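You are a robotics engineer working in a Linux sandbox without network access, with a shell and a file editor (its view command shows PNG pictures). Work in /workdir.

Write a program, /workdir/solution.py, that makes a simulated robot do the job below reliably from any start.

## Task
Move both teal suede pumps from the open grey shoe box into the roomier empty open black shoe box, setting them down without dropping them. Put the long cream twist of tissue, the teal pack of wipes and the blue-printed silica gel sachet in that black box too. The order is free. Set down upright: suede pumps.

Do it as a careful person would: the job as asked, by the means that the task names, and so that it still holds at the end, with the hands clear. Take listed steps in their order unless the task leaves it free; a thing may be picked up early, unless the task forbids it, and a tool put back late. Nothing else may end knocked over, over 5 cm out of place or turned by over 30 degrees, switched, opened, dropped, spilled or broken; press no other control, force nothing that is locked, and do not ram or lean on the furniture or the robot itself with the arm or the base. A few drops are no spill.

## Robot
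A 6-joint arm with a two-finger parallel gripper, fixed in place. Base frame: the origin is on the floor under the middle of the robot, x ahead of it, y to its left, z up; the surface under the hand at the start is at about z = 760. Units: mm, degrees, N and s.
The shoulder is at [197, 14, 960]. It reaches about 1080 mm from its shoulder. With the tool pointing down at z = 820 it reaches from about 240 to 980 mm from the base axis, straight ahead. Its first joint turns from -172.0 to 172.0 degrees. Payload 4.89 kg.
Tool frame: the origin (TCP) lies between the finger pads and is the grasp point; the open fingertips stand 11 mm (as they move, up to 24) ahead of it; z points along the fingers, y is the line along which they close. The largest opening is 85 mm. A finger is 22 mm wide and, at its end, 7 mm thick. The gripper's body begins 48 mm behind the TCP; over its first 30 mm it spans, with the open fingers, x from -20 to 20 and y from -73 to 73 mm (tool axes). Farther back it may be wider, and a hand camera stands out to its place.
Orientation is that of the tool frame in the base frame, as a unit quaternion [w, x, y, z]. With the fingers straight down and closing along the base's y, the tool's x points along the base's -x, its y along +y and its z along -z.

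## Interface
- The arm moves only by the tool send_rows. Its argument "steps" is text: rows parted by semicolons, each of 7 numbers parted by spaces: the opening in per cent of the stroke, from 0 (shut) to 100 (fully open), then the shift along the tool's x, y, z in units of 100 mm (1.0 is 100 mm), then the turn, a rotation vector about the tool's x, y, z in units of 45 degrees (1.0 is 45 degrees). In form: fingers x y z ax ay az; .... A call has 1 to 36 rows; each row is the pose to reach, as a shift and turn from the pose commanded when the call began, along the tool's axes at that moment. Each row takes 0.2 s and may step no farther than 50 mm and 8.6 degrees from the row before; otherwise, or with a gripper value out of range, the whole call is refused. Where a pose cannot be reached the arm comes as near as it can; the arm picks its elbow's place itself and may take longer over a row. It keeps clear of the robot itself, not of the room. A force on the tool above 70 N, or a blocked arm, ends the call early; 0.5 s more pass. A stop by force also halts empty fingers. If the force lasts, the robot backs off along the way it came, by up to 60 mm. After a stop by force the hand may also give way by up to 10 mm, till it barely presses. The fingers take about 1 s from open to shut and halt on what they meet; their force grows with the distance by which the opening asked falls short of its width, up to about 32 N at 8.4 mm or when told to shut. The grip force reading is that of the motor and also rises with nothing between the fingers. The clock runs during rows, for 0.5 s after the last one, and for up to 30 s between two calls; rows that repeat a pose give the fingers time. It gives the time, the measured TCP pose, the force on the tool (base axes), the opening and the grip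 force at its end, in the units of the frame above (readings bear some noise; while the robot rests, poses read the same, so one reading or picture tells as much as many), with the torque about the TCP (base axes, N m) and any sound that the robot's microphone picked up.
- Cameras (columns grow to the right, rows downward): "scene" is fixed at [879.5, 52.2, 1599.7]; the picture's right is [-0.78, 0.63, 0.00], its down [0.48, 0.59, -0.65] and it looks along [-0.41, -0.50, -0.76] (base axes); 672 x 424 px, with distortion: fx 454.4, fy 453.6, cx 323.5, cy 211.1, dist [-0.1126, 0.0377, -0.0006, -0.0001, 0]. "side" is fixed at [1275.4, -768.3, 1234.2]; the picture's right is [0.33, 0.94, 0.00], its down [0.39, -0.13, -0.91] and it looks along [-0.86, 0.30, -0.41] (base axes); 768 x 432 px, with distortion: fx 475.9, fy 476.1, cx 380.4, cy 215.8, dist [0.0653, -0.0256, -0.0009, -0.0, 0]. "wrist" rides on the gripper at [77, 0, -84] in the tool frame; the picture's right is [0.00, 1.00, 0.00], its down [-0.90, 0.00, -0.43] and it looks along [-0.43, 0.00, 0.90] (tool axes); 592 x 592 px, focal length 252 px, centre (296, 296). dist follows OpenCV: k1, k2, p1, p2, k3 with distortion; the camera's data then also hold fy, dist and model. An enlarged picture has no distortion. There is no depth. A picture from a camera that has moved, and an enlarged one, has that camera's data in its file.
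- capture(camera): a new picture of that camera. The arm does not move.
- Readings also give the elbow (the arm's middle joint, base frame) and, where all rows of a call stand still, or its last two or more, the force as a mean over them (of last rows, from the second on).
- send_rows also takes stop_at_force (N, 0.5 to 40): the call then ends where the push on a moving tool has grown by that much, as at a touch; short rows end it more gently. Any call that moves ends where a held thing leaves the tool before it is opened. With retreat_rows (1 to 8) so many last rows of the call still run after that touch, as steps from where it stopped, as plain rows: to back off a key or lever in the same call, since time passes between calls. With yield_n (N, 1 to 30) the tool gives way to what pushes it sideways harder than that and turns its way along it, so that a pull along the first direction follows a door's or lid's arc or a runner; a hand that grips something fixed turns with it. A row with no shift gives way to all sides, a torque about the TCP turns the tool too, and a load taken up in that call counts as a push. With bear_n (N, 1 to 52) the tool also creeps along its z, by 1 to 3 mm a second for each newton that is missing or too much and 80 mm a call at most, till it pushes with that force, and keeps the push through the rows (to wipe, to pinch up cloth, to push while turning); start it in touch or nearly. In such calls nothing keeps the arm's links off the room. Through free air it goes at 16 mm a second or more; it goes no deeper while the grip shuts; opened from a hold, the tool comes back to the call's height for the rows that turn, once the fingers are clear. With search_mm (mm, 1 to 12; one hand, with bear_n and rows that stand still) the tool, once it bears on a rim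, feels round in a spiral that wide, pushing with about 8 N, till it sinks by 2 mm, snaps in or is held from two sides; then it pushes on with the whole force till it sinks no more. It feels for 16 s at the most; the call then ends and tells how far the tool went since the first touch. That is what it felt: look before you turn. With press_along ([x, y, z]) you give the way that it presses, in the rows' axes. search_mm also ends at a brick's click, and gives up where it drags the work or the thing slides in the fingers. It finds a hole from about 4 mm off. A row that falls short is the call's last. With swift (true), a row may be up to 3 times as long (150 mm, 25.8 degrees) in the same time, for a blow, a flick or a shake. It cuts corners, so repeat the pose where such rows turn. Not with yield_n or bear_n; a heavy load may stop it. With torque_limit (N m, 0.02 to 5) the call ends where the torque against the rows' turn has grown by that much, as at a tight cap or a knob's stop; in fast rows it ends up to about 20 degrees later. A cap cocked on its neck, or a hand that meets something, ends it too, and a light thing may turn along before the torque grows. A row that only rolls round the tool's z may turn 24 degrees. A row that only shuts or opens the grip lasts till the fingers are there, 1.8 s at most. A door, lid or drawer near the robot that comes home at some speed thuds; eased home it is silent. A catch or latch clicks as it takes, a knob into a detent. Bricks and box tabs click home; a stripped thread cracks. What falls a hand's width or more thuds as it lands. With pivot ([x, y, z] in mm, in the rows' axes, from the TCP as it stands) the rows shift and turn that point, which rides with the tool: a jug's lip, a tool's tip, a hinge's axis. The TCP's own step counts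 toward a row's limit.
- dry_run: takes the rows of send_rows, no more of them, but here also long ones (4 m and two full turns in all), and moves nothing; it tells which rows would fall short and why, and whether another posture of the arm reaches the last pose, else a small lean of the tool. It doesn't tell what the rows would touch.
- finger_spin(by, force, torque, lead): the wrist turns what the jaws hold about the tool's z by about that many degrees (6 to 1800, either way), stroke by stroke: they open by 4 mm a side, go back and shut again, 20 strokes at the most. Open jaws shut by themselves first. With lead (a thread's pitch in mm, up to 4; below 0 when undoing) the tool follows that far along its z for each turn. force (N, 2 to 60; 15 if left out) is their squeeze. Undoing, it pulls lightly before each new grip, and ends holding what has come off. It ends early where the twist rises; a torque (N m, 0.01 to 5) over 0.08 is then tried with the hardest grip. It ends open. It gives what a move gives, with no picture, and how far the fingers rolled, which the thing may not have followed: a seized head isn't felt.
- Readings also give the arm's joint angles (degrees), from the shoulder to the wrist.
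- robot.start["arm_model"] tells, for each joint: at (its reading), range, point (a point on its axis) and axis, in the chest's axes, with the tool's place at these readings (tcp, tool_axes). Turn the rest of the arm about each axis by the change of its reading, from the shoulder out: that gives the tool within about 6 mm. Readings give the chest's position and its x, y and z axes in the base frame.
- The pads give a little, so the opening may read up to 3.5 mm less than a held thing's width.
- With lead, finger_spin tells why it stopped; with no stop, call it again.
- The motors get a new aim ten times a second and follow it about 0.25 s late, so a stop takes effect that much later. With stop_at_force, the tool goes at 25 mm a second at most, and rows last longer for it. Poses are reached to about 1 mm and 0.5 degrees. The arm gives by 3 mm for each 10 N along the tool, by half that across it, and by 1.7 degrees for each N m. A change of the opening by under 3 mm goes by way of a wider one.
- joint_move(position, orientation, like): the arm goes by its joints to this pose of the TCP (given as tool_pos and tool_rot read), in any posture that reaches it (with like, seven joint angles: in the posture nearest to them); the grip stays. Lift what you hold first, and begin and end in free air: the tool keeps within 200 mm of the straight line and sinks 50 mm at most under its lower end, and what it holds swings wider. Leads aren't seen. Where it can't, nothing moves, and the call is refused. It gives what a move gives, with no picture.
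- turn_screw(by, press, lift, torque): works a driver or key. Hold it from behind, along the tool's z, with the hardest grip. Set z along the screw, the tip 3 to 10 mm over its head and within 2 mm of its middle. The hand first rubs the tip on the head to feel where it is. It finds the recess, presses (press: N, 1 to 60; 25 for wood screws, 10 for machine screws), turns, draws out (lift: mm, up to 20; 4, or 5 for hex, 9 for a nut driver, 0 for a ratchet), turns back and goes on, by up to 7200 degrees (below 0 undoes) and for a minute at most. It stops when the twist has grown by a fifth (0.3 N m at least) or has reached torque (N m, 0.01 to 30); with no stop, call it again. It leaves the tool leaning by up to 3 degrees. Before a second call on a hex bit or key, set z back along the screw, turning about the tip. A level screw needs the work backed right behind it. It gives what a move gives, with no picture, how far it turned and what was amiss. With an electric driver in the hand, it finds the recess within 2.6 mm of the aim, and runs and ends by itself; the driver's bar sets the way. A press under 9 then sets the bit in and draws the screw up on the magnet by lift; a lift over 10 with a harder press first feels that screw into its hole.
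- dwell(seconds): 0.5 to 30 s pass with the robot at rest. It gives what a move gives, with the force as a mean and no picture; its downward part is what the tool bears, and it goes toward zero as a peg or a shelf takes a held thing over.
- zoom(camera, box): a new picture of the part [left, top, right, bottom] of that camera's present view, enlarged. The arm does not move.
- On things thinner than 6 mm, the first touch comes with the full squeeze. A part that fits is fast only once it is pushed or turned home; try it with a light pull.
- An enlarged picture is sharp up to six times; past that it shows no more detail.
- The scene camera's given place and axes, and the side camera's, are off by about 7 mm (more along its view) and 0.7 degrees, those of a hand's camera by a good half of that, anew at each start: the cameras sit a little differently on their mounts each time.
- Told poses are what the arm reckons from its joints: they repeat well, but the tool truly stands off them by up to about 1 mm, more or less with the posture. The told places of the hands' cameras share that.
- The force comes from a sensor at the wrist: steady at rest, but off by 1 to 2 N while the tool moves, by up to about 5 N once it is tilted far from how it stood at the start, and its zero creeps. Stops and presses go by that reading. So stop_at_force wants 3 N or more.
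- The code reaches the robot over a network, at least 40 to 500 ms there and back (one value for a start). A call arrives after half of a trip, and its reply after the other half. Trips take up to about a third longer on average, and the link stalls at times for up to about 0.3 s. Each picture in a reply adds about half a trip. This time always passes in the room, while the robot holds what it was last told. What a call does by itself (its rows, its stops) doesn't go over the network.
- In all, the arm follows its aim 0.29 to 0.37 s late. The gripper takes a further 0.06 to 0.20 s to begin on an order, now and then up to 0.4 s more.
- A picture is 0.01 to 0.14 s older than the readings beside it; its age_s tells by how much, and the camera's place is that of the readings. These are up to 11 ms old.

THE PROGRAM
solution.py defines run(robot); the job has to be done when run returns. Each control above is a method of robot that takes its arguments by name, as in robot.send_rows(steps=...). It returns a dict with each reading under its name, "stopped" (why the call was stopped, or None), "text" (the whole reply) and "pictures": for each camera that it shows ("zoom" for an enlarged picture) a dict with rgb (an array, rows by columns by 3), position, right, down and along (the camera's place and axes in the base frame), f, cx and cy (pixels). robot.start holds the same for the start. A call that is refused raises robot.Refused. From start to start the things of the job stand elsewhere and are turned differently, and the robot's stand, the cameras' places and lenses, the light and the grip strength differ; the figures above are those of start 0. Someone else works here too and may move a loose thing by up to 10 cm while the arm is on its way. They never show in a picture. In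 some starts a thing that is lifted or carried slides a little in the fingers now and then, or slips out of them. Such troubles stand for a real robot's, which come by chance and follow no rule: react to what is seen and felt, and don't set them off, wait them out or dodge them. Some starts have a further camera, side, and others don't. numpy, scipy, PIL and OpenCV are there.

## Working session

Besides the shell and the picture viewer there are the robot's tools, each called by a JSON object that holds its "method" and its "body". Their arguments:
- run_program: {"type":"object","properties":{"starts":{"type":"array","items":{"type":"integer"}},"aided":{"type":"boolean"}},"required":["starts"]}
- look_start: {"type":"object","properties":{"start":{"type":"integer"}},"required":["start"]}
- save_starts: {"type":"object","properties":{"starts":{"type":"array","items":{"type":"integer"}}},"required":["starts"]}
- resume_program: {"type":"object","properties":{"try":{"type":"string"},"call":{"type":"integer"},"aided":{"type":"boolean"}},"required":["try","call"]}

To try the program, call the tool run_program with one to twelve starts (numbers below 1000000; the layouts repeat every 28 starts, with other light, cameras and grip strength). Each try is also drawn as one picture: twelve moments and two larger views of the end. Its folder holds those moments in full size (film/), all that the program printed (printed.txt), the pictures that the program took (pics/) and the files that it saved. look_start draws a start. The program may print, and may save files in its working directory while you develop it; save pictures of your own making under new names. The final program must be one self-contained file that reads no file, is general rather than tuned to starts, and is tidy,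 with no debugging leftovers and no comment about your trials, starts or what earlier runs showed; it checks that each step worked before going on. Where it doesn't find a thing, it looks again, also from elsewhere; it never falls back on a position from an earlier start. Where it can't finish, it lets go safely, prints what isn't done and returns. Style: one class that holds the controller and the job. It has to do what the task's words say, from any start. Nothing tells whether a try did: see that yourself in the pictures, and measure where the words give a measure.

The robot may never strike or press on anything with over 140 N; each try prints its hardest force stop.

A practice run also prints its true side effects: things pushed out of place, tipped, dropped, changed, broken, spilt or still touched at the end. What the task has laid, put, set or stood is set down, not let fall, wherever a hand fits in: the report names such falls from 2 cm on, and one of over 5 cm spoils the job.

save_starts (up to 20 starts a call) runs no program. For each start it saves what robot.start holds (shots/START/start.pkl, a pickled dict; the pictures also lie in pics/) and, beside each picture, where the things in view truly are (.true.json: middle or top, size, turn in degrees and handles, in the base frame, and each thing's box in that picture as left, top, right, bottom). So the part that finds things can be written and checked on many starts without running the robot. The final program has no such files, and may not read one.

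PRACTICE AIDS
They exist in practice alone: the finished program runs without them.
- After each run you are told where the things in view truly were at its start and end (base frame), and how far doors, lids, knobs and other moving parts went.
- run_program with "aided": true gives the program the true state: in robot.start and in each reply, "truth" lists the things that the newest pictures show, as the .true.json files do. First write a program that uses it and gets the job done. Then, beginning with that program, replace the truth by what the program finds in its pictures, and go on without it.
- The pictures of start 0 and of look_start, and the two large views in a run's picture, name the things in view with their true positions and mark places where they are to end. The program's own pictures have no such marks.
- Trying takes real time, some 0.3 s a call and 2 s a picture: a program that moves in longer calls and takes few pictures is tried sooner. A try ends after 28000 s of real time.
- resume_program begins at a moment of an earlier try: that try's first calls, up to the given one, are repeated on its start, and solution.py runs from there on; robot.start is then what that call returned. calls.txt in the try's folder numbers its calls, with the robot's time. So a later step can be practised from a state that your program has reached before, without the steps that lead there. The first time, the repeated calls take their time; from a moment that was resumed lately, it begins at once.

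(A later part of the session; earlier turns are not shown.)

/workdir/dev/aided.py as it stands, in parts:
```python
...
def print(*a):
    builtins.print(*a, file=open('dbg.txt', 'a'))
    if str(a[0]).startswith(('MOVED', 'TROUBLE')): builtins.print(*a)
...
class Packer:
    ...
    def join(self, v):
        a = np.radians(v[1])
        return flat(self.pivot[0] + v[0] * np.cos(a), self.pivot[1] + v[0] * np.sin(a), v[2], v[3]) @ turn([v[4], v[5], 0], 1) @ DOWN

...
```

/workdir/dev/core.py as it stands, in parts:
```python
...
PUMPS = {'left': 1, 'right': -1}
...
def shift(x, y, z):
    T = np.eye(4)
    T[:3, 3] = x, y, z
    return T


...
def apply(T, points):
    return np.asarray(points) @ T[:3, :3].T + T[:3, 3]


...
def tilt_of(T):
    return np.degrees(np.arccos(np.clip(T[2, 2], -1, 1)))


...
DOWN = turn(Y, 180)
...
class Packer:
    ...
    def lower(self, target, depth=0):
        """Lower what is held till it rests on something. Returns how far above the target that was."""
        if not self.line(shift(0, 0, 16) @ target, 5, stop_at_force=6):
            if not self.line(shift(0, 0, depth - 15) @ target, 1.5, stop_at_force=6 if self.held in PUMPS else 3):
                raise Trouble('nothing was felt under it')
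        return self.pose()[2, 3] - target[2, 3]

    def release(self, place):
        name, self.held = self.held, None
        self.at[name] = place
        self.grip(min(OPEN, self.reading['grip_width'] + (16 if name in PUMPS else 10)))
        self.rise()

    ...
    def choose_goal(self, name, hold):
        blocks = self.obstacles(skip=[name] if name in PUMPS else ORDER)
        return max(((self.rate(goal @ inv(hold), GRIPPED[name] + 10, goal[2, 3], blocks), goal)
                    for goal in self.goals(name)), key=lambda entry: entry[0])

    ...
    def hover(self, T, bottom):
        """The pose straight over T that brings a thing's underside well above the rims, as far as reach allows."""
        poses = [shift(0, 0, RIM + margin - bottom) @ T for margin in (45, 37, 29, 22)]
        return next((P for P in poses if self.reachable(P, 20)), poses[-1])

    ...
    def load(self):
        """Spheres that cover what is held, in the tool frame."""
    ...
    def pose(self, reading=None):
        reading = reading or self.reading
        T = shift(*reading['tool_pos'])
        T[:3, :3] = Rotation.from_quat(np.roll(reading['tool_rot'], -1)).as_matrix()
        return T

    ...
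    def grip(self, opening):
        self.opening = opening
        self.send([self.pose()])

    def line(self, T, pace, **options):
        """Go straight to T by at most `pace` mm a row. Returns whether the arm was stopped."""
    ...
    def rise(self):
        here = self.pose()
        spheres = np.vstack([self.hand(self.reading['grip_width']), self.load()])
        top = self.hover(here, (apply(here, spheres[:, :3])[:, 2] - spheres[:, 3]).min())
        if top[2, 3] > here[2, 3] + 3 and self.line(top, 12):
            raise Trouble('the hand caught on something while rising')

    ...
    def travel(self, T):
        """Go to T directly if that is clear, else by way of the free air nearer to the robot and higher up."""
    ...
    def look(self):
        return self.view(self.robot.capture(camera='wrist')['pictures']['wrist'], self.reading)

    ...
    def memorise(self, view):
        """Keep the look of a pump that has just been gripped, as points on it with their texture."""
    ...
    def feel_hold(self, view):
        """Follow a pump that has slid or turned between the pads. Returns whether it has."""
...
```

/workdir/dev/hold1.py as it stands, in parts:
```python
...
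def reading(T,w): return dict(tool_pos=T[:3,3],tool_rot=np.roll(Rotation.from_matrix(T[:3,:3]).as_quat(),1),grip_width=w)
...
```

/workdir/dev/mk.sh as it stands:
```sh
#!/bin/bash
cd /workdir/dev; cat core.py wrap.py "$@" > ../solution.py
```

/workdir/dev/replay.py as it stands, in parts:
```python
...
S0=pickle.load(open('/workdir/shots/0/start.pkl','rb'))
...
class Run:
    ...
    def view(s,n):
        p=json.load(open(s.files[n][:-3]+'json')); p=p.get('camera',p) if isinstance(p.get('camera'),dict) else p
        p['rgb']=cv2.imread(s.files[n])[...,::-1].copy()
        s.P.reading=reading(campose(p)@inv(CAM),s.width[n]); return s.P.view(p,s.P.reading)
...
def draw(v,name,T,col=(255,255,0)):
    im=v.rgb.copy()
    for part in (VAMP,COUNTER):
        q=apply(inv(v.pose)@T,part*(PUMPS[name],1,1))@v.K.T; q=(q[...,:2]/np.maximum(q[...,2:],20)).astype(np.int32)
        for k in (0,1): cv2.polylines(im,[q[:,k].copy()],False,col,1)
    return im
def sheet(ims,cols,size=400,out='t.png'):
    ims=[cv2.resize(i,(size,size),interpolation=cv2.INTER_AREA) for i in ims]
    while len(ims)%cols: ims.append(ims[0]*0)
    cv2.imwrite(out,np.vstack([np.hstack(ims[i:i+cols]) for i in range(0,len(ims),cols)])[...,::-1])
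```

```bash
cd /workdir/dev; cat v.py; cat hold1.py; cat replay.py; python v.py ../runs/015_start5003 2 592 18 19 20 21; grep -A90 "^pack wipes" ../runs/015_start81/dbg.txt | grep -v "fit " | cut -c1-200 | head -70
```

```text
from replay import *
import sys
R=Run(sys.argv[1]); sheet([R.view(int(n)).rgb for n in sys.argv[4:]],int(sys.argv[2]),int(sys.argv[3]))
import sys; from data import *
import core; from core import *
def reading(T,w): return dict(tool_pos=T[:3,3],tool_rot=np.roll(Rotation.from_matrix(T[:3,:3]).as_quat(),1),grip_width=w)
def trueT(t,n):
    p,yaw,tr=t[n]; return flat(*p,yaw)@shift(-5.5*PUMPS.get(n,0),0,0)
import os
for run in RUNS[::int(sys.argv[1])]:
    L=load(run); raw=pickle.load(open(run+'/log.pkl','rb')); P=Packer(SimpleNamespace(start=raw[0][2]))
    if os.path.exists(run+'/mount.npy'): P.mount=np.load(run+'/mount.npy')
    else: P.calibrate([P.view(e['pic'],reading(e['T'],85)) for e in L[:6]]); np.save(run+'/mount.npy',P.mount)
    k=-1; out=[]
    for e in L[8:]:
        k+=e['tag']=='over'; n=ORDER[max(k,0)]; tr=e['truth']
        if n not in PUMPS or e['tag'] not in('shut','up','arrived'): continue
        if e['tag']=='shut': hold=inv(e['T'])@trueT(tr,n); out.append('| flip' if inv(hold)[1,0]<0 else '| toe ')
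        P.held,P.hold=n,hold; P.reading=reading(e['T'],GRIPPED[n]); v=P.view(e['pic'],P.reading)
        if e['tag']=='shut': P.memorise(v); continue
        t=time.time(); r=P.feel_hold(v); a,b,h=P.dbg; D=h@inv(hold)
        out.append('%.2f %.2f x%+.1f z%+.1f p%+.1f t%d %s'%(a,b,D[0,3],D[2,3],np.degrees(np.arcsin(D[0,2])),tr[n][2]['tilt'],'!' if r else ' '))
    print('%3d'%num(run),*out,'%.1fs'%(time.time()-t))
import glob, json, re, pickle, cv2, numpy as np, os
from core import *
np.set_printoptions(precision=2,suppress=True,linewidth=170)
S0=pickle.load(open('/workdir/shots/0/start.pkl','rb'))
def campose(p):
    U,_,V=np.linalg.svd(np.array([p['right'],p['down'],p['along']]).T); T=shift(*p['position']); T[:3,:3]=U@V; return T
def reading(T,w): return dict(tool_pos=T[:3,3],tool_rot=np.roll(Rotation.from_matrix(T[:3,:3]).as_quat(),1),grip_width=w)
_P=Packer(SimpleNamespace(start=S0)); CAM=inv(_P.pose())@campose(S0['pictures']['wrist'])
class Run:
    def __init__(s,d):
        s.d=d='/workdir/runs/'+d; s.files=sorted(glob.glob(d+'/pics/*_wrist.png')); s.lines=open(d+'/dbg.txt').read().split('\n')
        s.width={0:85}; s.line={}; w=85
        for i,l in enumerate(s.lines):
            m=re.search(r'\] w ([\d.]+)',l)
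            if m: w=float(m[1])
            m=re.search(r'LOOK (\d+)',l)
            if m: s.width[int(m[1])]=w; s.line[int(m[1])]=i
        s.P=Packer(SimpleNamespace(start=S0))
        if os.path.exists(d+'/mount.npy'): s.P.mount=np.load(d+'/mount.npy')
        else: s.P.calibrate([s.view(i) for i in range(6)]); np.save(d+'/mount.npy',s.P.mount)
    def view(s,n):
        p=json.load(open(s.files[n][:-3]+'json')); p=p.get('camera',p) if isinstance(p.get('camera'),dict) else p
        p['rgb']=cv2.imread(s.files[n])[...,::-1].copy()
        s.P.reading=reading(campose(p)@inv(CAM),s.width[n]); return s.P.view(p,s.P.reading)
    def after(s,n,k=1): return s.lines[s.line[n]+k].strip()
    def looks(s,pat): return [n for n in s.line if re.search(pat,' '.join(l.strip() for l in s.lines[s.line[n]+1:s.line[n]+4]).split('LOOK')[0])]
def poses(l): return [flat(*map(float,m)) for m in re.findall(r'<(-?\d+) (-?\d+) (-?\d+) y(-?\d+) t-?\d+>',l)]
def draw(v,name,T,col=(255,255,0)):
    im=v.rgb.copy()
    for part in (VAMP,COUNTER):
        q=apply(inv(v.pose)@T,part*(PUMPS[name],1,1))@v.K.T; q=(q[...,:2]/np.maximum(q[...,2:],20)).astype(np.int32)
        for k in (0,1): cv2.polylines(im,[q[:,k].copy()],False,col,1)
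    return im
def sheet(ims,cols,size=400,out='t.png'):
    ims=[cv2.resize(i,(size,size),interpolation=cv2.INTER_AREA) for i in ims]
    while len(ims)%cols: ims.append(ims[0]*0)
    cv2.imwrite(out,np.vstack([np.hstack(ims[i:i+cols]) for i in range(0,len(ims),cols)])[...,::-1])
pack wipes 
  find wipes 
    . 254.6 <420 -152 1046 y45 t0> -> <418 -153 1047 y45 t0> F [0.7, -0.4, -0.9] w 84.7  
    LOOK 26
    spot wipes [1] near=<475 -98 760 y165 t0> => True
  pick wipes 
    choose_grasp wipes  => G<-0 -0 24 y-90 t0> o85 c0.0
    . 257.9 <475 -103 926 y73 t0> -> <475 -103 926 y73 t0> F [-0.3, 0.2, -0.3] w 84.7  
    . 259.2 <475 -103 926 y73 t0> -> <475 -103 926 y72 t0> F [-0.5, 0.2, -0.2] w 84.7  
    . 264.2 <475 -103 829 y73 t0> -> <476 -104 829 y73 t0> F [-0.3, 0.5, 0.0] w 84.7  
    LOOK 27
    confirm wipes [1] slack=11 => True
    . 267.9 <475 -103 784 y73 t0> -> <475 -104 784 y72 t0> F [-0.4, 0.0, 0.6] w 84.7  
    . 270.5 <475 -104 784 y72 t0> -> <475 -104 784 y72 t0> F [-0.4, -0.3, 2.8] w 65.1  
    . 274.2 <475 -103 926 y73 t0> -> <475 -103 925 y73 t0> F [0.5, 0.6, -1.1] w 65.1  
  place wipes 
    . 279.3 <705 -419 926 y51 t0> -> <706 -418 925 y51 t0> F [-0.6, 0.7, -1.1] w 65.1  
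    LOOK 28
    confirm black [1] slack=9 => True
    . 284.4 <705 -419 832 y51 t0> -> <705 -419 846 y50 t0> F [-0.4, 0.4, -0.8] w 65.1 stopped in row 18: the force on the tool changed by as much as was asked; the commanded po 
    lower <705 -419 816 y51 t0> -30.00  => 30.53
    . 286.9 <705 -419 926 y50 t0> -> <705 -419 926 y50 t0> F [0.0, 0.3, -1.6] w 65.1  
    find black 
      . 289.4 <672 -459 1046 y51 t0> -> <671 -460 1046 y50 t0> F [0.4, -0.1, -1.2] w 65.1  
      LOOK 29
      spot black [1] near=<721 -400 760 y51 t0> => True
    . 298.8 <706 -419 926 y-129 t0> -> <706 -419 926 y-129 t0> F [-0.3, 0.3, -0.2] w 65.1  
    LOOK 30
    confirm black [1] slack=9 => True
    . 304.2 <706 -419 832 y-129 t0> -> <706 -419 833 y-129 t0> F [-0.3, -0.1, 2.3] w 64.8  
    . 307.1 <706 -419 771 y-129 t0> -> <706 -419 820 y-129 t0> F [0.6, -0.2, 0.3] w 64.8 stopped in row 10: the force on the tool changed by as much as was asked; the commanded po 
    lower <706 -419 816 y-129 t0> -30.00  => 4.63
    . 308.6 <706 -419 820 y-129 t0> -> <706 -419 820 y-129 t0> F [0.2, 0.2, 0.0] w 75.2  
    . 311.5 <706 -419 917 y-129 t0> -> <706 -419 917 y-129 t0> F [0.4, 0.7, -0.7] w 75.2  
  find wipes 
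    . 315.6 <770 -339 1106 y-129 t0> -> <770 -340 1106 y-129 t0> F [0.3, 0.6, -0.4] w 85.0  
    LOOK 31
    spot black [1] near=<721 -399 760 y51 t0> => True
    confirm wipes [1]  => True
inspect {'sachet': None, 'left': None, 'right': None, 'tissue': None, 'wipes': None} 
  . 319.0 <769 -339 1106 y-129 t0> -> <770 -339 1106 y-129 t0> F [0.7, 0.6, -0.8] w 85.0  
  LOOK 32
  spot black [1] near=<720 -398 760 y51 t0> => True
  fit_pump left [1] <740 -377 762 y51 t0> False  => (0.65 <740 -378 762 y51 t0>)
  confirm left [1]  => True
  fit_pump right [1] <692 -435 762 y-131 t0> False  => (0.73 <691 -435 762 y-131 t0>)
  confirm right [1]  => True
  confirm tissue [1]  => True
  confirm wipes [1]  => True
```

View /workdir/dev/t.png

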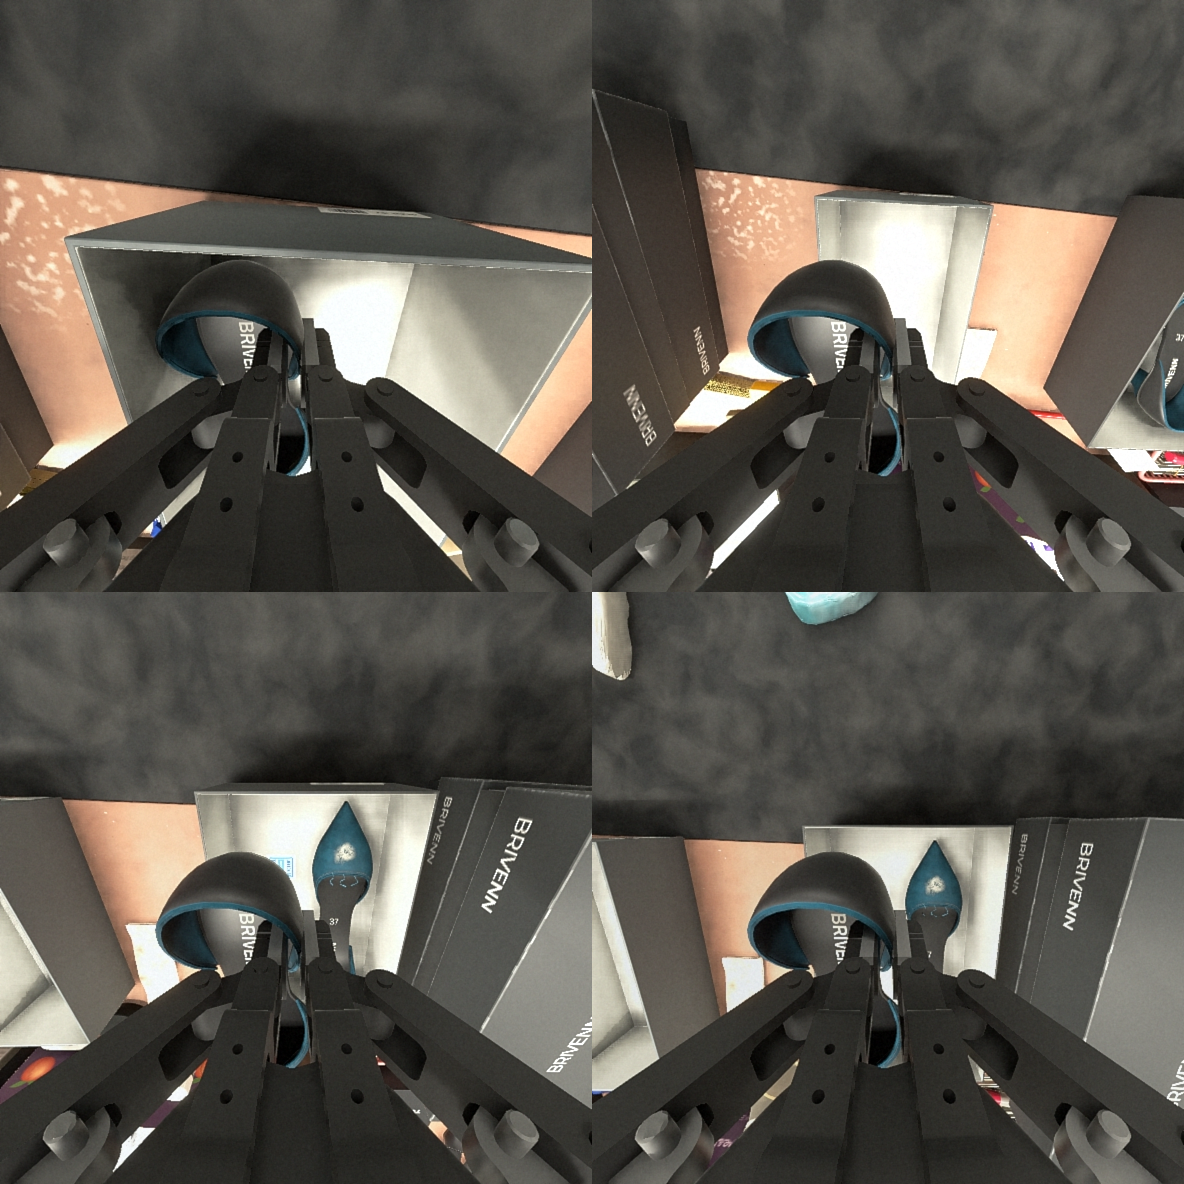

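```bash
cd /workdir/dev; cat > inj_droop.py <<'EOF'


# ---- development only: make the held pump droop, and keep pictures with the truth
import pickle
def _place(self, name):
    if name not in PUMPS: return
    rec = dict(name=name, hold=self.hold, mount=self.mount, first=self._first, shots=[])
    def shot():
        r = self.robot.capture(camera='wrist'); t = self.robot.capture(camera='scene')
        rec['shots'].append((r['pictures']['wrist'], {k: self.reading[k] for k in ('tool_pos', 'tool_rot', 'grip_width')}, [x for x in r['truth'] + t['truth'] if 'pump' in str(x.get('name')) and 'box' not in str(x.get('name'))]))
    shot()
    goal = self.choose_goal(name, self.hold)[1]
    self.travel(self.hover(goal @ inv(self.hold), goal[2, 3])); shot()
    self.line(shift(0, 0, -45) @ self.pose(), 5); shot()
    for op in (3.5, 4.5, 5.2, 5.8, 6.2, 6.6):
        self.opening = op; self.reading = self.robot.send_rows(steps=';'.join(['%.3f 0 0 0 0 0 0' % (op / 0.85)] * 2)); self.grip(0); shot()
        print(name, op, self.reading['grip_width'], [(x.get('centre'), x.get('tilt')) for x in rec['shots'][-1][2] if name in x['name']][:1])
    pickle.dump(rec, open(name + '.pkl', 'wb'))
    self.lower(goal @ inv(self.hold)); self.release(goal)
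Packer.place = _place
_mem = Packer.memorise
def _mem2(self, view):
    r = self.robot.capture(camera='wrist')
    self._first = (r['pictures']['wrist'], {k: self.reading[k] for k in ('tool_pos', 'tool_rot', 'grip_width')}, [x for x in r['truth'] if 'pump' in str(x.get('name')) and 'box' not in str(x.get('name'))])
    _mem(self, view)
Packer.memorise = _mem2
ORDER = ('left', 'right')
Packer.inspect = lambda s, f: None
EOF
./mk.sh inj_droop.py; python - <<'EOF'
import json
print(json.load(open('/workdir/shots/0/pics/000_wrist.true.json')) if 0 else '')
import glob; f=glob.glob('/workdir/shots/0/pics/*scene*.true.json'); print(f); d=json.load(open(f[0])); print([x for x in (d if isinstance(d,list) else d['things']) if 'pump' in str(x)][:2])
EOF
```

```text
['/workdir/shots/0/pics/000_scene.true.json']
[{'name': 'left suede pump', 'centre': [572.0, -668.0, 803.0], 'size': [72.0, 251.0, 81.0], 'yaw': 52.0, 'tilt': 0, 'foot_top_z': [762.0, 844.0], 'box': [180, 170, 256, 184]}, {'name': 'right suede pump', 'centre': [542.0, -718.0, 803.0], 'size': [72.0, 251.0, 81.0], 'yaw': -128.0, 'tilt': 0, 'foot_top_z': [762.0, 844.0], 'box': [203, 152, 285, 184]}]
```

{"method": "run_program", "body": {"starts": [0,5003], "aided": true}}

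```text
start 0: the program ran to its end; ended at 254 s after 116 calls; force stops 0; side effects: shoe left was dropped, not set down; picture: runs/016_start0/film.png
truly, at the start (base frame, mm): left suede pump middle [572.0, -668.0, 803.0], turned 52.0 degrees; black shoe box top [777.0, -425.0, 762.0], turned -138.0 degrees; right suede pump middle [542.0, -718.0, 803.0], turned -128.0 degrees; tissue twist middle [226.0, -541.0, 777.0], turned -150.0 degrees; leather pump box middle [777.0, -425.0, 809.0], turned -138.0 degrees; sealed wipes pack middle [435.0, -238.0, 773.0], turned 2.0 degrees; silica gel sachet middle [618.0, -257.0, 762.0], turned 89.0 degrees; shoe box lid middle [320.0, -874.0, 1088.0], turned -135.0 degrees; packed size 39 shoe box middle [320.0, -874.0, 1073.0], turned -135.0 degrees; shoe box lid middle [311.0, -880.0, 998.0], turned -135.0 degrees; shoe box middle [311.0, -880.0, 983.0], turned -135.0 degrees; shoe box lid middle [310.0, -884.0, 909.0], turned -135.0 degrees; shoe box middle [310.0, -884.0, 893.0], turned -135.0 degrees; shoe box lid middle [305.0, -886.0, 819.0], turned -136.0 degrees
truly, at the end (base frame, mm): left suede pump middle [803.0, -422.0, 803.0], turned 35.0 degrees; black shoe box top [777.0, -426.0, 762.0], turned -138.0 degrees; right suede pump middle [738.0, -432.0, 828.0], turned -148.0 degrees; tissue twist middle [226.0, -541.0, 777.0], turned -150.0 degrees; leather pump box middle [777.0, -426.0, 809.0], turned -138.0 degrees; sealed wipes pack middle [435.0, -238.0, 773.0], turned 2.0 degrees; silica gel sachet middle [618.0, -257.0, 762.0], turned 89.0 degrees; bottle cap middle [813.0, -694.0, 877.0], turned -135.0 degrees; small bottle middle [813.0, -694.0, 821.0], turned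 -135.0 degrees; shoe box lid middle [923.0, -282.0, 909.0], turned -136.0 degrees; pen middle [882.0, -609.0, 764.0], turned -137.0 degrees; tape roll middle [813.0, -694.0, 782.0], turned -135.0 degrees; polishing rag middle [713.0, -681.0, 764.0], its own corners [[636.0, -642.0, 766.0], [675.0, -603.0, 766.0], [781.0, -720.0, 784.0], [747.0, -753.0, 772.0]], 34% lying open; shoe box middle [923.0, -282.0, 893.0], turned -135.0 degrees; hang tag middle [978.0, -550.0, 789.0], turned -178.0 degrees; half insole middle [987.0, -698.0, 861.0], turned -137.0 degrees
left 3.5 6.8 [([807.0, -403.0, 886.0], 9)]
left 4.5 6.8 [([807.0, -404.0, 885.0], 9)]
left 5.2 6.4 [([808.0, -406.0, 880.0], 12)]
right 3.5 6.8 [([747.0, -455.0, 897.0], 1)]
right 4.5 6.8 [([746.0, -455.0, 896.0], 1)]
right 5.2 7.3 [([746.0, -456.0, 894.0], 3)]
Not done: right pump (it was not found).

start 5003: the program ran to its end; ended at 123 s after 80 calls; force stops 0; side effects: shoe left was dropped, not set down; picture: runs/016_start5003/film.png
truly, at the start (base frame, mm): left suede pump middle [501.0, -668.0, 803.0], turned 52.0 degrees; black shoe box top [706.0, -436.0, 762.0], turned -133.0 degrees; right suede pump middle [471.0, -718.0, 803.0], turned -128.0 degrees; tissue twist middle [234.0, -401.0, 777.0], turned -49.0 degrees; leather pump box middle [706.0, -436.0, 809.0], turned -133.0 degrees; sealed wipes pack middle [378.0, -231.0, 773.0], turned 68.0 degrees; silica gel sachet middle [496.0, -69.0, 762.0], turned -5.0 degrees; shoe box lid middle [853.0, -282.0, 909.0], turned -136.0 degrees; shoe box lid middle [992.0, -141.0, 998.0], turned -135.0 degrees
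truly, at the end (base frame, mm): left suede pump middle [734.0, -435.0, 803.0], turned 34.0 degrees; black shoe box top [709.0, -439.0, 762.0], turned -133.0 degrees; right suede pump middle [675.0, -456.0, 803.0], turned -142.0 degrees; tissue twist middle [234.0, -401.0, 777.0], turned -49.0 degrees; leather pump box middle [709.0, -439.0, 809.0], turned -133.0 degrees; sealed wipes pack middle [378.0, -231.0, 773.0], turned 68.0 degrees; silica gel sachet middle [496.0, -69.0, 762.0], turned -5.0 degrees; bottle cap middle [743.0, -694.0, 877.0], turned -135.0 degrees; shoe box lid middle [853.0, -282.0, 909.0], turned -136.0 degrees; small bottle middle [743.0, -694.0, 821.0], turned -135.0 degrees; shoe box middle [852.0, -282.0, 893.0], turned -135.0 degrees; polishing rag middle [643.0, -681.0, 764.0], its own corners [[566.0, -642.0, 766.0], [604.0, -603.0, 766.0], [710.0, -720.0, 784.0], [677.0, -752.0, 772.0]], 34% lying open; pen middle [812.0, -609.0, 764.0], turned -137.0 degrees; tape roll middle [743.0, -694.0, 782.0], turned -135.0 degrees; shoe box lid middle [852.0, -279.0, 819.0], turned -136.0 degrees; shoe box middle [487.0, -693.0, 809.0], turned -131.0 degrees
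left 3.5 6.7 [([734.0, -408.0, 890.0], 6)]
left 4.5 6.7 [([735.0, -408.0, 889.0], 6)]
left 5.2 6.7 [([737.0, -410.0, 882.0], 10)]
right 3.5 6.4 [([685.0, -467.0, 898.0], 1)]
right 4.5 6.4 [([685.0, -467.0, 898.0], 2)]
right 5.2 6.7 [([682.0, -467.0, 892.0], 4)]
Done: all five things lie in the black box and the pumps stand upright.
```

```bash
cd /workdir/dev; python - <<'EOF'
s=open('inj_droop.py').read()
s=s.replace("(3.5, 4.5, 5.2, 5.8, 6.2, 6.6)","(3.5, 5.0, 5.1, 5.1, 5.2, 5.2, 5.2, 5.2)")
s=s.replace("    pickle.dump(rec, open(name + '.pkl', 'wb'))\n","        pickle.dump(rec, open(name + '.pkl', 'wb'))\n        if any(x['tilt'] > 16 for x in rec['shots'][-1][2] if name in x['name']): break\n")
s=s.replace("    self.lower(goal @ inv(self.hold)); self.release(goal)\n","    print(self.feel_hold(self.look())); self.rise(); _old_place(self, name)\n")
s=s.replace("def _place(","_old_place = Packer.place\ndef _place(")
s=s.replace("    self.line(shift(0, 0, -45) @ self.pose(), 5); shot()\n","    self.line(shift(0, 0, -20) @ self.pose(), 5); shot()\n")
open('inj_droop.py','w').write(s)
EOF
./mk.sh inj_droop.py
```

```text
(no output)
```

{"method": "run_program", "body": {"starts": [0,5003,9,14], "aided": true}}

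```text
start 0: the program ran to its end; ended at 481 s after 246 calls; force stops 0; side effects: none; picture: runs/017_start0/film.png
truly, at the start (base frame, mm): left suede pump middle [572.0, -668.0, 803.0], turned 52.0 degrees; black shoe box top [777.0, -425.0, 762.0], turned -138.0 degrees; right suede pump middle [542.0, -718.0, 803.0], turned -128.0 degrees; tissue twist middle [226.0, -541.0, 777.0], turned -150.0 degrees; leather pump box middle [777.0, -425.0, 809.0], turned -138.0 degrees; sealed wipes pack middle [435.0, -238.0, 773.0], turned 2.0 degrees; silica gel sachet middle [618.0, -257.0, 762.0], turned 89.0 degrees; shoe box lid middle [320.0, -874.0, 1088.0], turned -135.0 degrees; packed size 39 shoe box middle [320.0, -874.0, 1073.0], turned -135.0 degrees; shoe box lid middle [311.0, -880.0, 998.0], turned -135.0 degrees; shoe box middle [311.0, -880.0, 983.0], turned -135.0 degrees; shoe box lid middle [310.0, -884.0, 909.0], turned -135.0 degrees; shoe box middle [310.0, -884.0, 893.0], turned -135.0 degrees; shoe box lid middle [305.0, -886.0, 819.0], turned -136.0 degrees
truly, at the end (base frame, mm): left suede pump middle [587.0, -690.0, 829.0], turned 52.0 degrees; black shoe box top [783.0, -430.0, 762.0], turned -137.0 degrees; right suede pump middle [746.0, -446.0, 803.0], turned -137.0 degrees; tissue twist middle [226.0, -541.0, 777.0], turned -150.0 degrees; leather pump box middle [783.0, -430.0, 809.0], turned -137.0 degrees; sealed wipes pack middle [435.0, -238.0, 773.0], turned 2.0 degrees; silica gel sachet middle [618.0, -257.0, 762.0], turned 89.0 degrees; bottle cap middle [813.0, -694.0, 877.0], turned -135.0 degrees; shoe box lid middle [923.0, -282.0, 909.0], turned -136.0 degrees; shoe box middle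 [923.0, -282.0, 893.0], turned -135.0 degrees; small bottle middle [813.0, -694.0, 821.0], turned -135.0 degrees; polishing rag middle [713.0, -681.0, 764.0], its own corners [[636.0, -642.0, 766.0], [675.0, -603.0, 766.0], [781.0, -720.0, 784.0], [747.0, -753.0, 772.0]], 34% lying open; pen middle [882.0, -609.0, 764.0], turned -137.0 degrees; tape roll middle [813.0, -694.0, 782.0], turned -135.0 degrees; shoe box lid middle [923.0, -279.0, 819.0], turned -136.0 degrees; hang tag middle [978.0, -550.0, 789.0], turned -178.0 degrees
left 3.5 6.8 [([808.0, -403.0, 912.0], 8)]
left 5.0 6.4 [([809.0, -407.0, 902.0], 14)]
left 5.1 6.4 [([809.0, -410.0, 899.0], 16)]
left 5.1 5.9 [([810.0, -412.0, 895.0], 19)]
T HOLD left 0.17 0.46 x+17.5 z+17.8 p-25.5 True
True
T HOLD left 0.45 0.45 x+0.1 z+0.5 p-0.3 False
T place ('left',) the hand cannot reach its place in the box
left 3.5 6.8 [([808.0, -402.0, 906.0], 12)]
left 5.0 6.8 [([809.0, -404.0, 903.0], 13)]
left 5.1 6.8 [([809.0, -404.0, 902.0], 14)]
left 5.1 6.8 [([810.0, -405.0, 901.0], 15)]
left 5.2 6.8 [([810.0, -405.0, 901.0], 15)]
left 5.2 6.8 [([810.0, -405.0, 900.0], 16)]
left 5.2 6.8 [([811.0, -406.0, 899.0], 16)]
left 5.2 6.8 [([811.0, -405.0, 898.0], 16)]
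T HOLD left 0.16 0.49 x+13.8 z+7.5 p-24.9 True
True
T HOLD left 0.44 0.46 x+1.9 z+1.1 p-2.2 False
T place ('left',) the hand cannot reach its place in the box
left 3.5 7.3 [([808.0, -402.0, 909.0], 10)]
left 5.0 6.8 [([813.0, -407.0, 894.0], 20)]
T HOLD left 0.29 0.47 x+10.7 z+4.7 p-24.7 True
True
T HOLD left 0.45 0.47 x+1.4 z+0.8 p+0.2 False
T place ('left',) the hand cannot reach its place in the box
right 3.5 6.8 [([747.0, -453.0, 924.0], 1)]
right 5.0 7.3 [([745.0, -453.0, 919.0], 3)]
right 5.1 7.3 [([745.0, -453.0, 919.0], 3)]
right 5.1 7.3 [([745.0, -452.0, 918.0], 4)]
right 5.2 7.3 [([744.0, -452.0, 917.0], 4)]
right 5.2 7.3 [([744.0, -452.0, 916.0], 5)]
right 5.2 7.3 [([744.0, -451.0, 916.0], 5)]
right 5.2 7.3 [([744.0, -451.0, 915.0], 6)]
T HOLD right 0.47 0.67 x-5.0 z+8.8 p-10.8 True
True
Not done: left pump (it was not found).

start 5003: the program ran to its end; ended at 179 s after 134 calls; force stops 0; side effects: none; picture: runs/017_start5003/film.png
truly, at the start (base frame, mm): left suede pump middle [501.0, -668.0, 803.0], turned 52.0 degrees; black shoe box top [706.0, -436.0, 762.0], turned -133.0 degrees; right suede pump middle [471.0, -718.0, 803.0], turned -128.0 degrees; tissue twist middle [234.0, -401.0, 777.0], turned -49.0 degrees; leather pump box middle [706.0, -436.0, 809.0], turned -133.0 degrees; sealed wipes pack middle [378.0, -231.0, 773.0], turned 68.0 degrees; silica gel sachet middle [496.0, -69.0, 762.0], turned -5.0 degrees; shoe box lid middle [853.0, -282.0, 909.0], turned -136.0 degrees; shoe box lid middle [992.0, -141.0, 998.0], turned -135.0 degrees
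truly, at the end (base frame, mm): left suede pump middle [734.0, -410.0, 803.0], turned 47.0 degrees; black shoe box top [708.0, -438.0, 762.0], turned -133.0 degrees; right suede pump middle [679.0, -457.0, 803.0], turned -131.0 degrees; tissue twist middle [234.0, -401.0, 777.0], turned -49.0 degrees; leather pump box middle [708.0, -438.0, 809.0], turned -133.0 degrees; sealed wipes pack middle [378.0, -231.0, 773.0], turned 68.0 degrees; silica gel sachet middle [496.0, -69.0, 762.0], turned -5.0 degrees; bottle cap middle [743.0, -694.0, 877.0], turned -135.0 degrees; shoe box lid middle [853.0, -282.0, 909.0], turned -136.0 degrees; small bottle middle [743.0, -694.0, 821.0], turned -135.0 degrees; shoe box middle [852.0, -282.0, 893.0], turned -135.0 degrees; polishing rag middle [643.0, -681.0, 764.0], its own corners [[566.0, -642.0, 766.0], [604.0, -603.0, 766.0], [710.0, -720.0, 784.0], [677.0, -752.0, 772.0]], 34% lying open; pen middle [812.0, -609.0, 764.0], turned -137.0 degrees; tape roll middle [743.0, -694.0, 782.0], turned -135.0 degrees; shoe box lid middle [852.0, -279.0, 819.0], turned -136.0 degrees; shoe box middle [487.0, -693.0, 809.0], turned -131.0 degrees
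left 3.5 6.7 [([736.0, -409.0, 914.0], 6)]
left 5.0 6.7 [([738.0, -410.0, 907.0], 9)]
left 5.1 6.7 [([739.0, -411.0, 907.0], 10)]
left 5.1 6.7 [([738.0, -411.0, 906.0], 10)]
left 5.2 6.7 [([739.0, -412.0, 904.0], 11)]
left 5.2 6.7 [([740.0, -411.0, 903.0], 11)]
left 5.2 6.7 [([740.0, -412.0, 903.0], 12)]
left 5.2 6.7 [([739.0, -412.0, 903.0], 12)]
T HOLD left 0.26 0.69 x+3.0 z+0.5 p-12.3 True
True
right 3.5 6.7 [([681.0, -466.0, 924.0], 1)]
right 5.0 7.0 [([678.0, -466.0, 920.0], 4)]
right 5.1 7.0 [([677.0, -466.0, 919.0], 4)]
right 5.1 7.0 [([677.0, -466.0, 917.0], 5)]
right 5.2 7.0 [([677.0, -465.0, 917.0], 5)]
right 5.2 7.0 [([676.0, -466.0, 916.0], 6)]
right 5.2 7.0 [([676.0, -465.0, 915.0], 6)]
right 5.2 7.0 [([676.0, -465.0, 914.0], 7)]
T HOLD right 0.25 0.67 x-4.8 z+10.6 p-12.8 True
True
Done: all five things lie in the black box and the pumps stand upright.

start 9: the program ran to its end; ended at 244 s after 134 calls; force stops 0; side effects: none; picture: runs/017_start9/film.png
truly, at the start (base frame, mm): left suede pump middle [501.0, -668.0, 803.0], turned 52.0 degrees; black shoe box top [661.0, -451.0, 762.0], turned -116.0 degrees; right suede pump middle [471.0, -718.0, 803.0], turned -128.0 degrees; tissue twist middle [255.0, -581.0, 777.0], turned -132.0 degrees; leather pump box middle [661.0, -451.0, 809.0], turned -116.0 degrees; sealed wipes pack middle [320.0, -261.0, 773.0], turned 28.0 degrees; silica gel sachet middle [493.0, -158.0, 762.0], turned 132.0 degrees; shoe box lid middle [250.0, -874.0, 1088.0], turned -135.0 degrees; packed size 39 shoe box middle [249.0, -874.0, 1073.0], turned -135.0 degrees; shoe box lid middle [241.0, -880.0, 998.0], turned -135.0 degrees
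truly, at the end (base frame, mm): left suede pump middle [676.0, -421.0, 803.0], turned 67.0 degrees; black shoe box top [650.0, -446.0, 762.0], turned -115.0 degrees; right suede pump middle [632.0, -482.0, 803.0], turned -114.0 degrees; tissue twist middle [255.0, -581.0, 777.0], turned -132.0 degrees; leather pump box middle [650.0, -446.0, 809.0], turned -115.0 degrees; sealed wipes pack middle [320.0, -261.0, 773.0], turned 28.0 degrees; silica gel sachet middle [493.0, -158.0, 762.0], turned 132.0 degrees; bottle cap middle [743.0, -694.0, 877.0], turned -135.0 degrees; small bottle middle [743.0, -694.0, 821.0], turned -135.0 degrees; polishing rag middle [643.0, -681.0, 764.0], its own corners [[566.0, -642.0, 766.0], [604.0, -603.0, 766.0], [710.0, -720.0, 784.0], [677.0, -752.0, 772.0]], 34% lying open; shoe box middle [487.0, -693.0, 809.0], turned -131.0 degrees; tape roll middle [743.0, -694.0, 782.0], turned -135.0 degrees; pen middle [812.0, -609.0, 764.0], turned -137.0 degrees; shoe box lid middle [853.0, -282.0, 909.0], turned -136.0 degrees; shoe box middle [852.0, -282.0, 893.0], turned -135.0 degrees; hang tag middle [907.0, -550.0, 789.0], turned -178.0 degrees
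left 3.5 6.8 [([681.0, -416.0, 909.0], 7)]
left 5.0 7.2 [([683.0, -418.0, 901.0], 13)]
left 5.1 6.8 [([682.0, -421.0, 900.0], 14)]
left 5.1 6.4 [([682.0, -423.0, 897.0], 17)]
T HOLD left 0.15 0.37 x+14.6 z+0.3 p-30.3 False
False
T HOLD left 0.18 0.38 x+14.8 z+0.9 p-30.5 False
T HOLD left 0.19 0.37 x+15.3 z+1.1 p-31.0 False
right 3.5 6.8 [([633.0, -482.0, 922.0], 1)]
right 5.0 7.2 [([629.0, -483.0, 913.0], 6)]
right 5.1 6.4 [([633.0, -478.0, 912.0], 8)]
right 5.1 6.4 [([630.0, -478.0, 907.0], 11)]
right 5.2 6.4 [([628.0, -477.0, 903.0], 14)]
right 5.2 6.8 [([627.0, -477.0, 902.0], 15)]
right 5.2 6.8 [([627.0, -477.0, 901.0], 15)]
right 5.2 6.8 [([626.0, -477.0, 899.0], 16)]
T HOLD right 0.12 0.71 x+2.7 z-1.0 p-16.1 True
True
Done: all five things lie in the black box and the pumps stand upright.

start 14: the program ran to its end; ended at 364 s after 187 calls; force stops 0; side effects: none; picture: runs/017_start14/film.png
truly, at the start (base frame, mm): left suede pump middle [572.0, -668.0, 803.0], turned 52.0 degrees; black shoe box top [704.0, -480.0, 762.0], turned -133.0 degrees; right suede pump middle [542.0, -718.0, 803.0], turned -128.0 degrees; tissue twist middle [366.0, -292.0, 777.0], turned 29.0 degrees; leather pump box middle [704.0, -480.0, 809.0], turned -133.0 degrees; sealed wipes pack middle [321.0, -471.0, 773.0], turned -81.0 degrees; silica gel sachet middle [664.0, -104.0, 762.0], turned 145.0 degrees
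truly, at the end (base frame, mm): left suede pump middle [586.0, -688.0, 829.0], turned 52.0 degrees; black shoe box top [708.0, -484.0, 762.0], turned -132.0 degrees; right suede pump middle [673.0, -501.0, 803.0], turned -132.0 degrees; tissue twist middle [366.0, -292.0, 777.0], turned 29.0 degrees; leather pump box middle [708.0, -484.0, 809.0], turned -132.0 degrees; sealed wipes pack middle [321.0, -471.0, 773.0], turned -81.0 degrees; silica gel sachet middle [664.0, -104.0, 762.0], turned 145.0 degrees; bottle cap middle [813.0, -694.0, 877.0], turned -135.0 degrees; shoe box middle [549.0, -698.0, 809.0], turned -130.0 degrees; polishing rag middle [713.0, -681.0, 764.0], its own corners [[636.0, -642.0, 766.0], [675.0, -603.0, 766.0], [781.0, -720.0, 784.0], [747.0, -752.0, 772.0]], 34% lying open; small bottle middle [813.0, -694.0, 821.0], turned -135.0 degrees; tape roll middle [813.0, -694.0, 782.0], turned -135.0 degrees; pen middle [882.0, -609.0, 764.0], turned -137.0 degrees; cotton pad middle [792.0, -788.0, 786.0], its own corners [[785.0, -768.0, 783.0], [771.0, -795.0, 794.0], [798.0, -809.0, 787.0], [815.0, -780.0, 778.0]], 100% lying open; polish tin lid middle [747.0, -808.0, 781.0], turned -135.0 degrees; shoe box lid middle [923.0, -282.0, 909.0], turned -136.0 degrees
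left 3.5 6.8 [([728.0, -455.0, 911.0], 7)]
left 5.0 6.1 [([730.0, -462.0, 898.0], 16)]
left 5.1 6.1 [([732.0, -464.0, 893.0], 19)]
T HOLD left 0.18 0.52 x+14.8 z+11.0 p-23.9 True
True
T place ('left',) the hand cannot reach its place in the box
left 3.5 6.8 [([729.0, -455.0, 911.0], 7)]
left 5.0 6.1 [([731.0, -460.0, 899.0], 15)]
left 5.1 6.1 [([730.0, -462.0, 897.0], 17)]
T HOLD left 0.18 0.48 x+14.7 z+9.7 p-22.8 True
True
T HOLD left 0.46 0.46 x+0.1 z+0.1 p-0.2 False
T place ('left',) the hand cannot reach its place in the box
right 3.5 6.8 [([675.0, -508.0, 922.0], 1)]
right 5.0 6.8 [([674.0, -509.0, 920.0], 2)]
right 5.1 7.2 [([673.0, -508.0, 918.0], 3)]
right 5.1 7.2 [([673.0, -508.0, 917.0], 3)]
right 5.2 7.2 [([673.0, -508.0, 916.0], 4)]
right 5.2 7.2 [([673.0, -507.0, 915.0], 4)]
right 5.2 7.2 [([673.0, -507.0, 915.0], 5)]
right 5.2 7.2 [([677.0, -504.0, 914.0], 6)]
T HOLD right 0.30 0.69 x-5.3 z-0.2 p-2.8 True
True
Not done: left pump (it was not found).
```

```bash
cd /workdir/dev; cat > hold2.py <<'EOF'
from replay import *
import sys, time
def P0(): return Packer(SimpleNamespace(start=S0))
def cases():
    for f in sorted(glob.glob('/workdir/runs/017_*/*t.pkl')):
        rec=pickle.load(open(f,'rb')); yield f,rec
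def centre(shot,name):
    c=[x for x in shot[2] if name in x['name']]
    return (np.array(c[0]['centre']),c[0]['tilt']) if c else (None,None)
if __name__=='__main__':
  ims=[]
  for f,rec in cases():
    P=P0(); P.mount=rec['mount']; n=P.held=rec['name']; P.hold=rec['hold']; P.reading=rec['first'][1]
    v=P.view(rec['first'][0],P.reading); P.memorise(v); c0,_=centre(rec['first'],n); c0=apply(inv(P.pose()),c0); cm=apply(inv(rec['hold']),c0)
    print(f[14:],'lean %.0f'%tilt_of(inv(rec['hold'])@DOWN),cm); ims.append(draw(v,n,P.pose()@P.hold))
    for sh in rec['shots'][::2]+[rec['shots'][-1]]:
        P.hold=rec['hold']; P.reading=sh[1]; v=P.view(sh[0],sh[1]); r=P.feel_hold(v); a,b,D=P.dbg; c,t=centre(sh,n)
        h=D@rec['hold']; M=inv(rec['hold'])@h
        print('   %.2f %.2f'%(a,b),'true',apply(inv(P.pose()@rec['hold']),c)-cm,t,'est',apply(M,cm)-cm,'%.1f'%tilt_of(M),r)
    ims.append(draw(v,n,P.pose()@h))
  sheet(ims,4,380)
EOF
python hold2.py
```

```text
017_start0/left.pkl lean 20 [ 8.98 -0.82 40.87]
   0.47 0.59 true [-1.11 -0.73 -1.73] 2 est [-0.   -0.72 -4.  ] 1.8 False
   0.42 0.53 true [-0.45 -0.85 -1.7 ] 2 est [-0.   -0.69 -3.79] 1.9 False
   0.30 0.47 true [ -2.65  -9.71 -29.33] 20 est [  0.   -11.67 -38.81] 25.0 True
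   0.30 0.47 true [ -2.65  -9.71 -29.33] 20 est [  0.   -11.67 -38.81] 25.0 True
017_start0/right.pkl lean 0 [-3.67 -0.21 40.47]
   0.79 0.80 true [ 0.73  0.55 -0.3 ] 1 est [ 0.   -0.5   1.26] 0.0 False
   0.73 0.74 true [ 1.04  0.47 -0.04] 2 est [-0.   -0.82  1.36] 0.1 False
   0.67 0.70 true [ 3.35 -1.24 -3.55] 3 est [-0.    4.14  5.22] 7.4 False
   0.61 0.68 true [ 2.74 -1.85 -4.94] 4 est [-0.    6.56  7.17] 9.7 False
   0.55 0.67 true [ 3.68 -2.27 -6.91] 5 est [0.   6.95 8.28] 10.1 True
   0.46 0.65 true [ 2.73 -2.66 -7.75] 6 est [-0.    8.37  8.25] 10.6 True
   0.46 0.65 true [ 2.73 -2.66 -7.75] 6 est [-0.    8.37  8.25] 10.6 True
017_start14/left.pkl lean 15 [ 4.17 -1.28 40.04]
   0.50 0.72 true [ 0.46 -0.   -1.73] 3 est [ 0.   -0.19 -4.68] 1.4 False
   0.42 0.67 true [ 0.65 -0.84 -2.06] 3 est [ 0.    0.21 -5.54] 1.5 False
   0.18 0.50 true [ -3.25  -6.63 -21.8 ] 15 est [  0.    -5.67 -36.42] 20.5 True
   0.18 0.48 true [ -5.    -7.46 -24.02] 17 est [ -0.    -6.58 -42.35] 22.8 True
017_start14/right.pkl lean 0 [-2.59  0.19 40.42]
   0.78 0.78 true [ 0.23  0.23 -0.2 ] 1 est [ 0.   -0.3  -0.54] 0.3 False
   0.79 0.79 true [-0.06  0.4   0.21] 1 est [ 0.   -0.22 -0.94] 0.4 False
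   0.72 0.75 true [ 1.03 -0.29 -2.45] 2 est [ 0.    0.03 -2.88] 0.7 False
   0.68 0.72 true [ 1.37 -1.56 -4.4 ] 3 est [ 0.    2.14 -2.35] 0.1 False
   0.57 0.70 true [ 0.74 -2.37 -6.94] 4 est [ 0.    3.36 -1.68] 0.6 False
   0.46 0.67 true [-4.07 -1.55 -8.02] 6 est [ 0.    4.27 -0.47] 1.1 False
   0.46 0.67 true [-4.07 -1.55 -8.02] 6 est [ 0.    4.27 -0.47] 1.1 False
017_start5003/left.pkl lean 10 [ 7.29 -0.18 40.3 ]
   0.69 0.77 true [ 1.   -1.08 -2.73] 3 est [-0.   -0.43 -3.03] 0.8 False
   0.58 0.75 true [ 0.39 -1.31 -3.01] 4 est [-0.   -0.98 -4.53] 1.2 False
   0.34 0.65 true [ -0.29  -3.54 -13.5 ] 9 est [ -0.    -3.56 -16.22] 10.9 True
   0.31 0.65 true [ -0.76  -4.04 -13.96] 10 est [ -0.    -4.39 -17.24] 11.5 True
   0.29 0.69 true [  0.49  -5.18 -16.48] 11 est [ -0.    -4.72 -17.76] 11.7 True
   0.26 0.69 true [ -0.61  -5.63 -17.33] 12 est [  0.    -5.33 -18.04] 12.3 True
   0.26 0.69 true [ -0.61  -5.63 -17.33] 12 est [  0.    -5.33 -18.04] 12.3 True
017_start5003/right.pkl lean 0 [-4.68  0.28 40.78]
   0.54 0.65 true [ 0.06  0.11 -0.52] 1 est [0.   7.16 3.63] 10.7 True
   0.50 0.64 true [ 0.1  -0.37 -0.07] 1 est [0.   7.34 3.1 ] 10.5 True
   0.41 0.67 true [ 2.84 -2.27 -4.98] 4 est [-0.    6.76  5.78] 11.6 True
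   0.38 0.68 true [ 3.56 -2.71 -6.99] 5 est [0.   6.95 6.58] 11.0 True
   0.29 0.67 true [ 3.23 -3.44 -8.56] 6 est [0.   7.93 8.62] 12.4 True
   0.24 0.66 true [  2.61  -4.04 -10.48] 7 est [0.   8.64 8.78] 12.2 True
   0.24 0.66 true [  2.61  -4.04 -10.48] 7 est [0.   8.64 8.78] 12.2 True
017_start9/left.pkl lean 10 [ 7.69 -0.5  40.53]
   0.72 0.80 true [ 0.24 -0.51 -2.17] 4 est [ 0.   -0.29 -2.66] 0.9 False
   0.59 0.73 true [ 0.19 -0.25 -2.8 ] 4 est [-0.   -0.18 -4.05] 0.8 False
   0.17 0.66 true [ -0.69  -5.8  -18.81] 13 est [ -0.    -5.72 -19.7 ] 13.7 True
   0.15 0.37 true [ -5.84  -6.95 -23.46] 17 est [ -0.   -12.28 -40.2 ] 30.6 False
   0.15 0.37 true [ -5.84  -6.95 -23.46] 17 est [ -0.   -12.28 -40.2 ] 30.6 False
017_start9/right.pkl lean 0 [-4.88  0.16 40.77]
   0.93 0.94 true [-0.26  0.52 -0.27] 1 est [-0.   -0.03 -0.62] 0.1 False
   0.82 0.84 true [-0.15 -0.45 -0.39] 1 est [ 0.   -0.71 -0.51] 0.0 False
   0.38 0.48 true [ 2.44 -3.25 -8.98] 6 est [ 0.   -5.06 -2.29] 1.6 False
   0.20 0.60 true [ -2.61  -5.38 -15.16] 11 est [ -0.    -1.18 -20.68] 11.3 True
   0.16 0.71 true [ -1.85  -8.06 -19.59] 15 est [  0.    -6.66 -19.38] 15.1 True
   0.12 0.71 true [ -1.39  -8.95 -22.45] 16 est [ -0.    -8.29 -21.89] 16.0 True
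   0.12 0.71 true [ -1.39  -8.95 -22.45] 16 est [ -0.    -8.29 -21.89] 16.0 True
```

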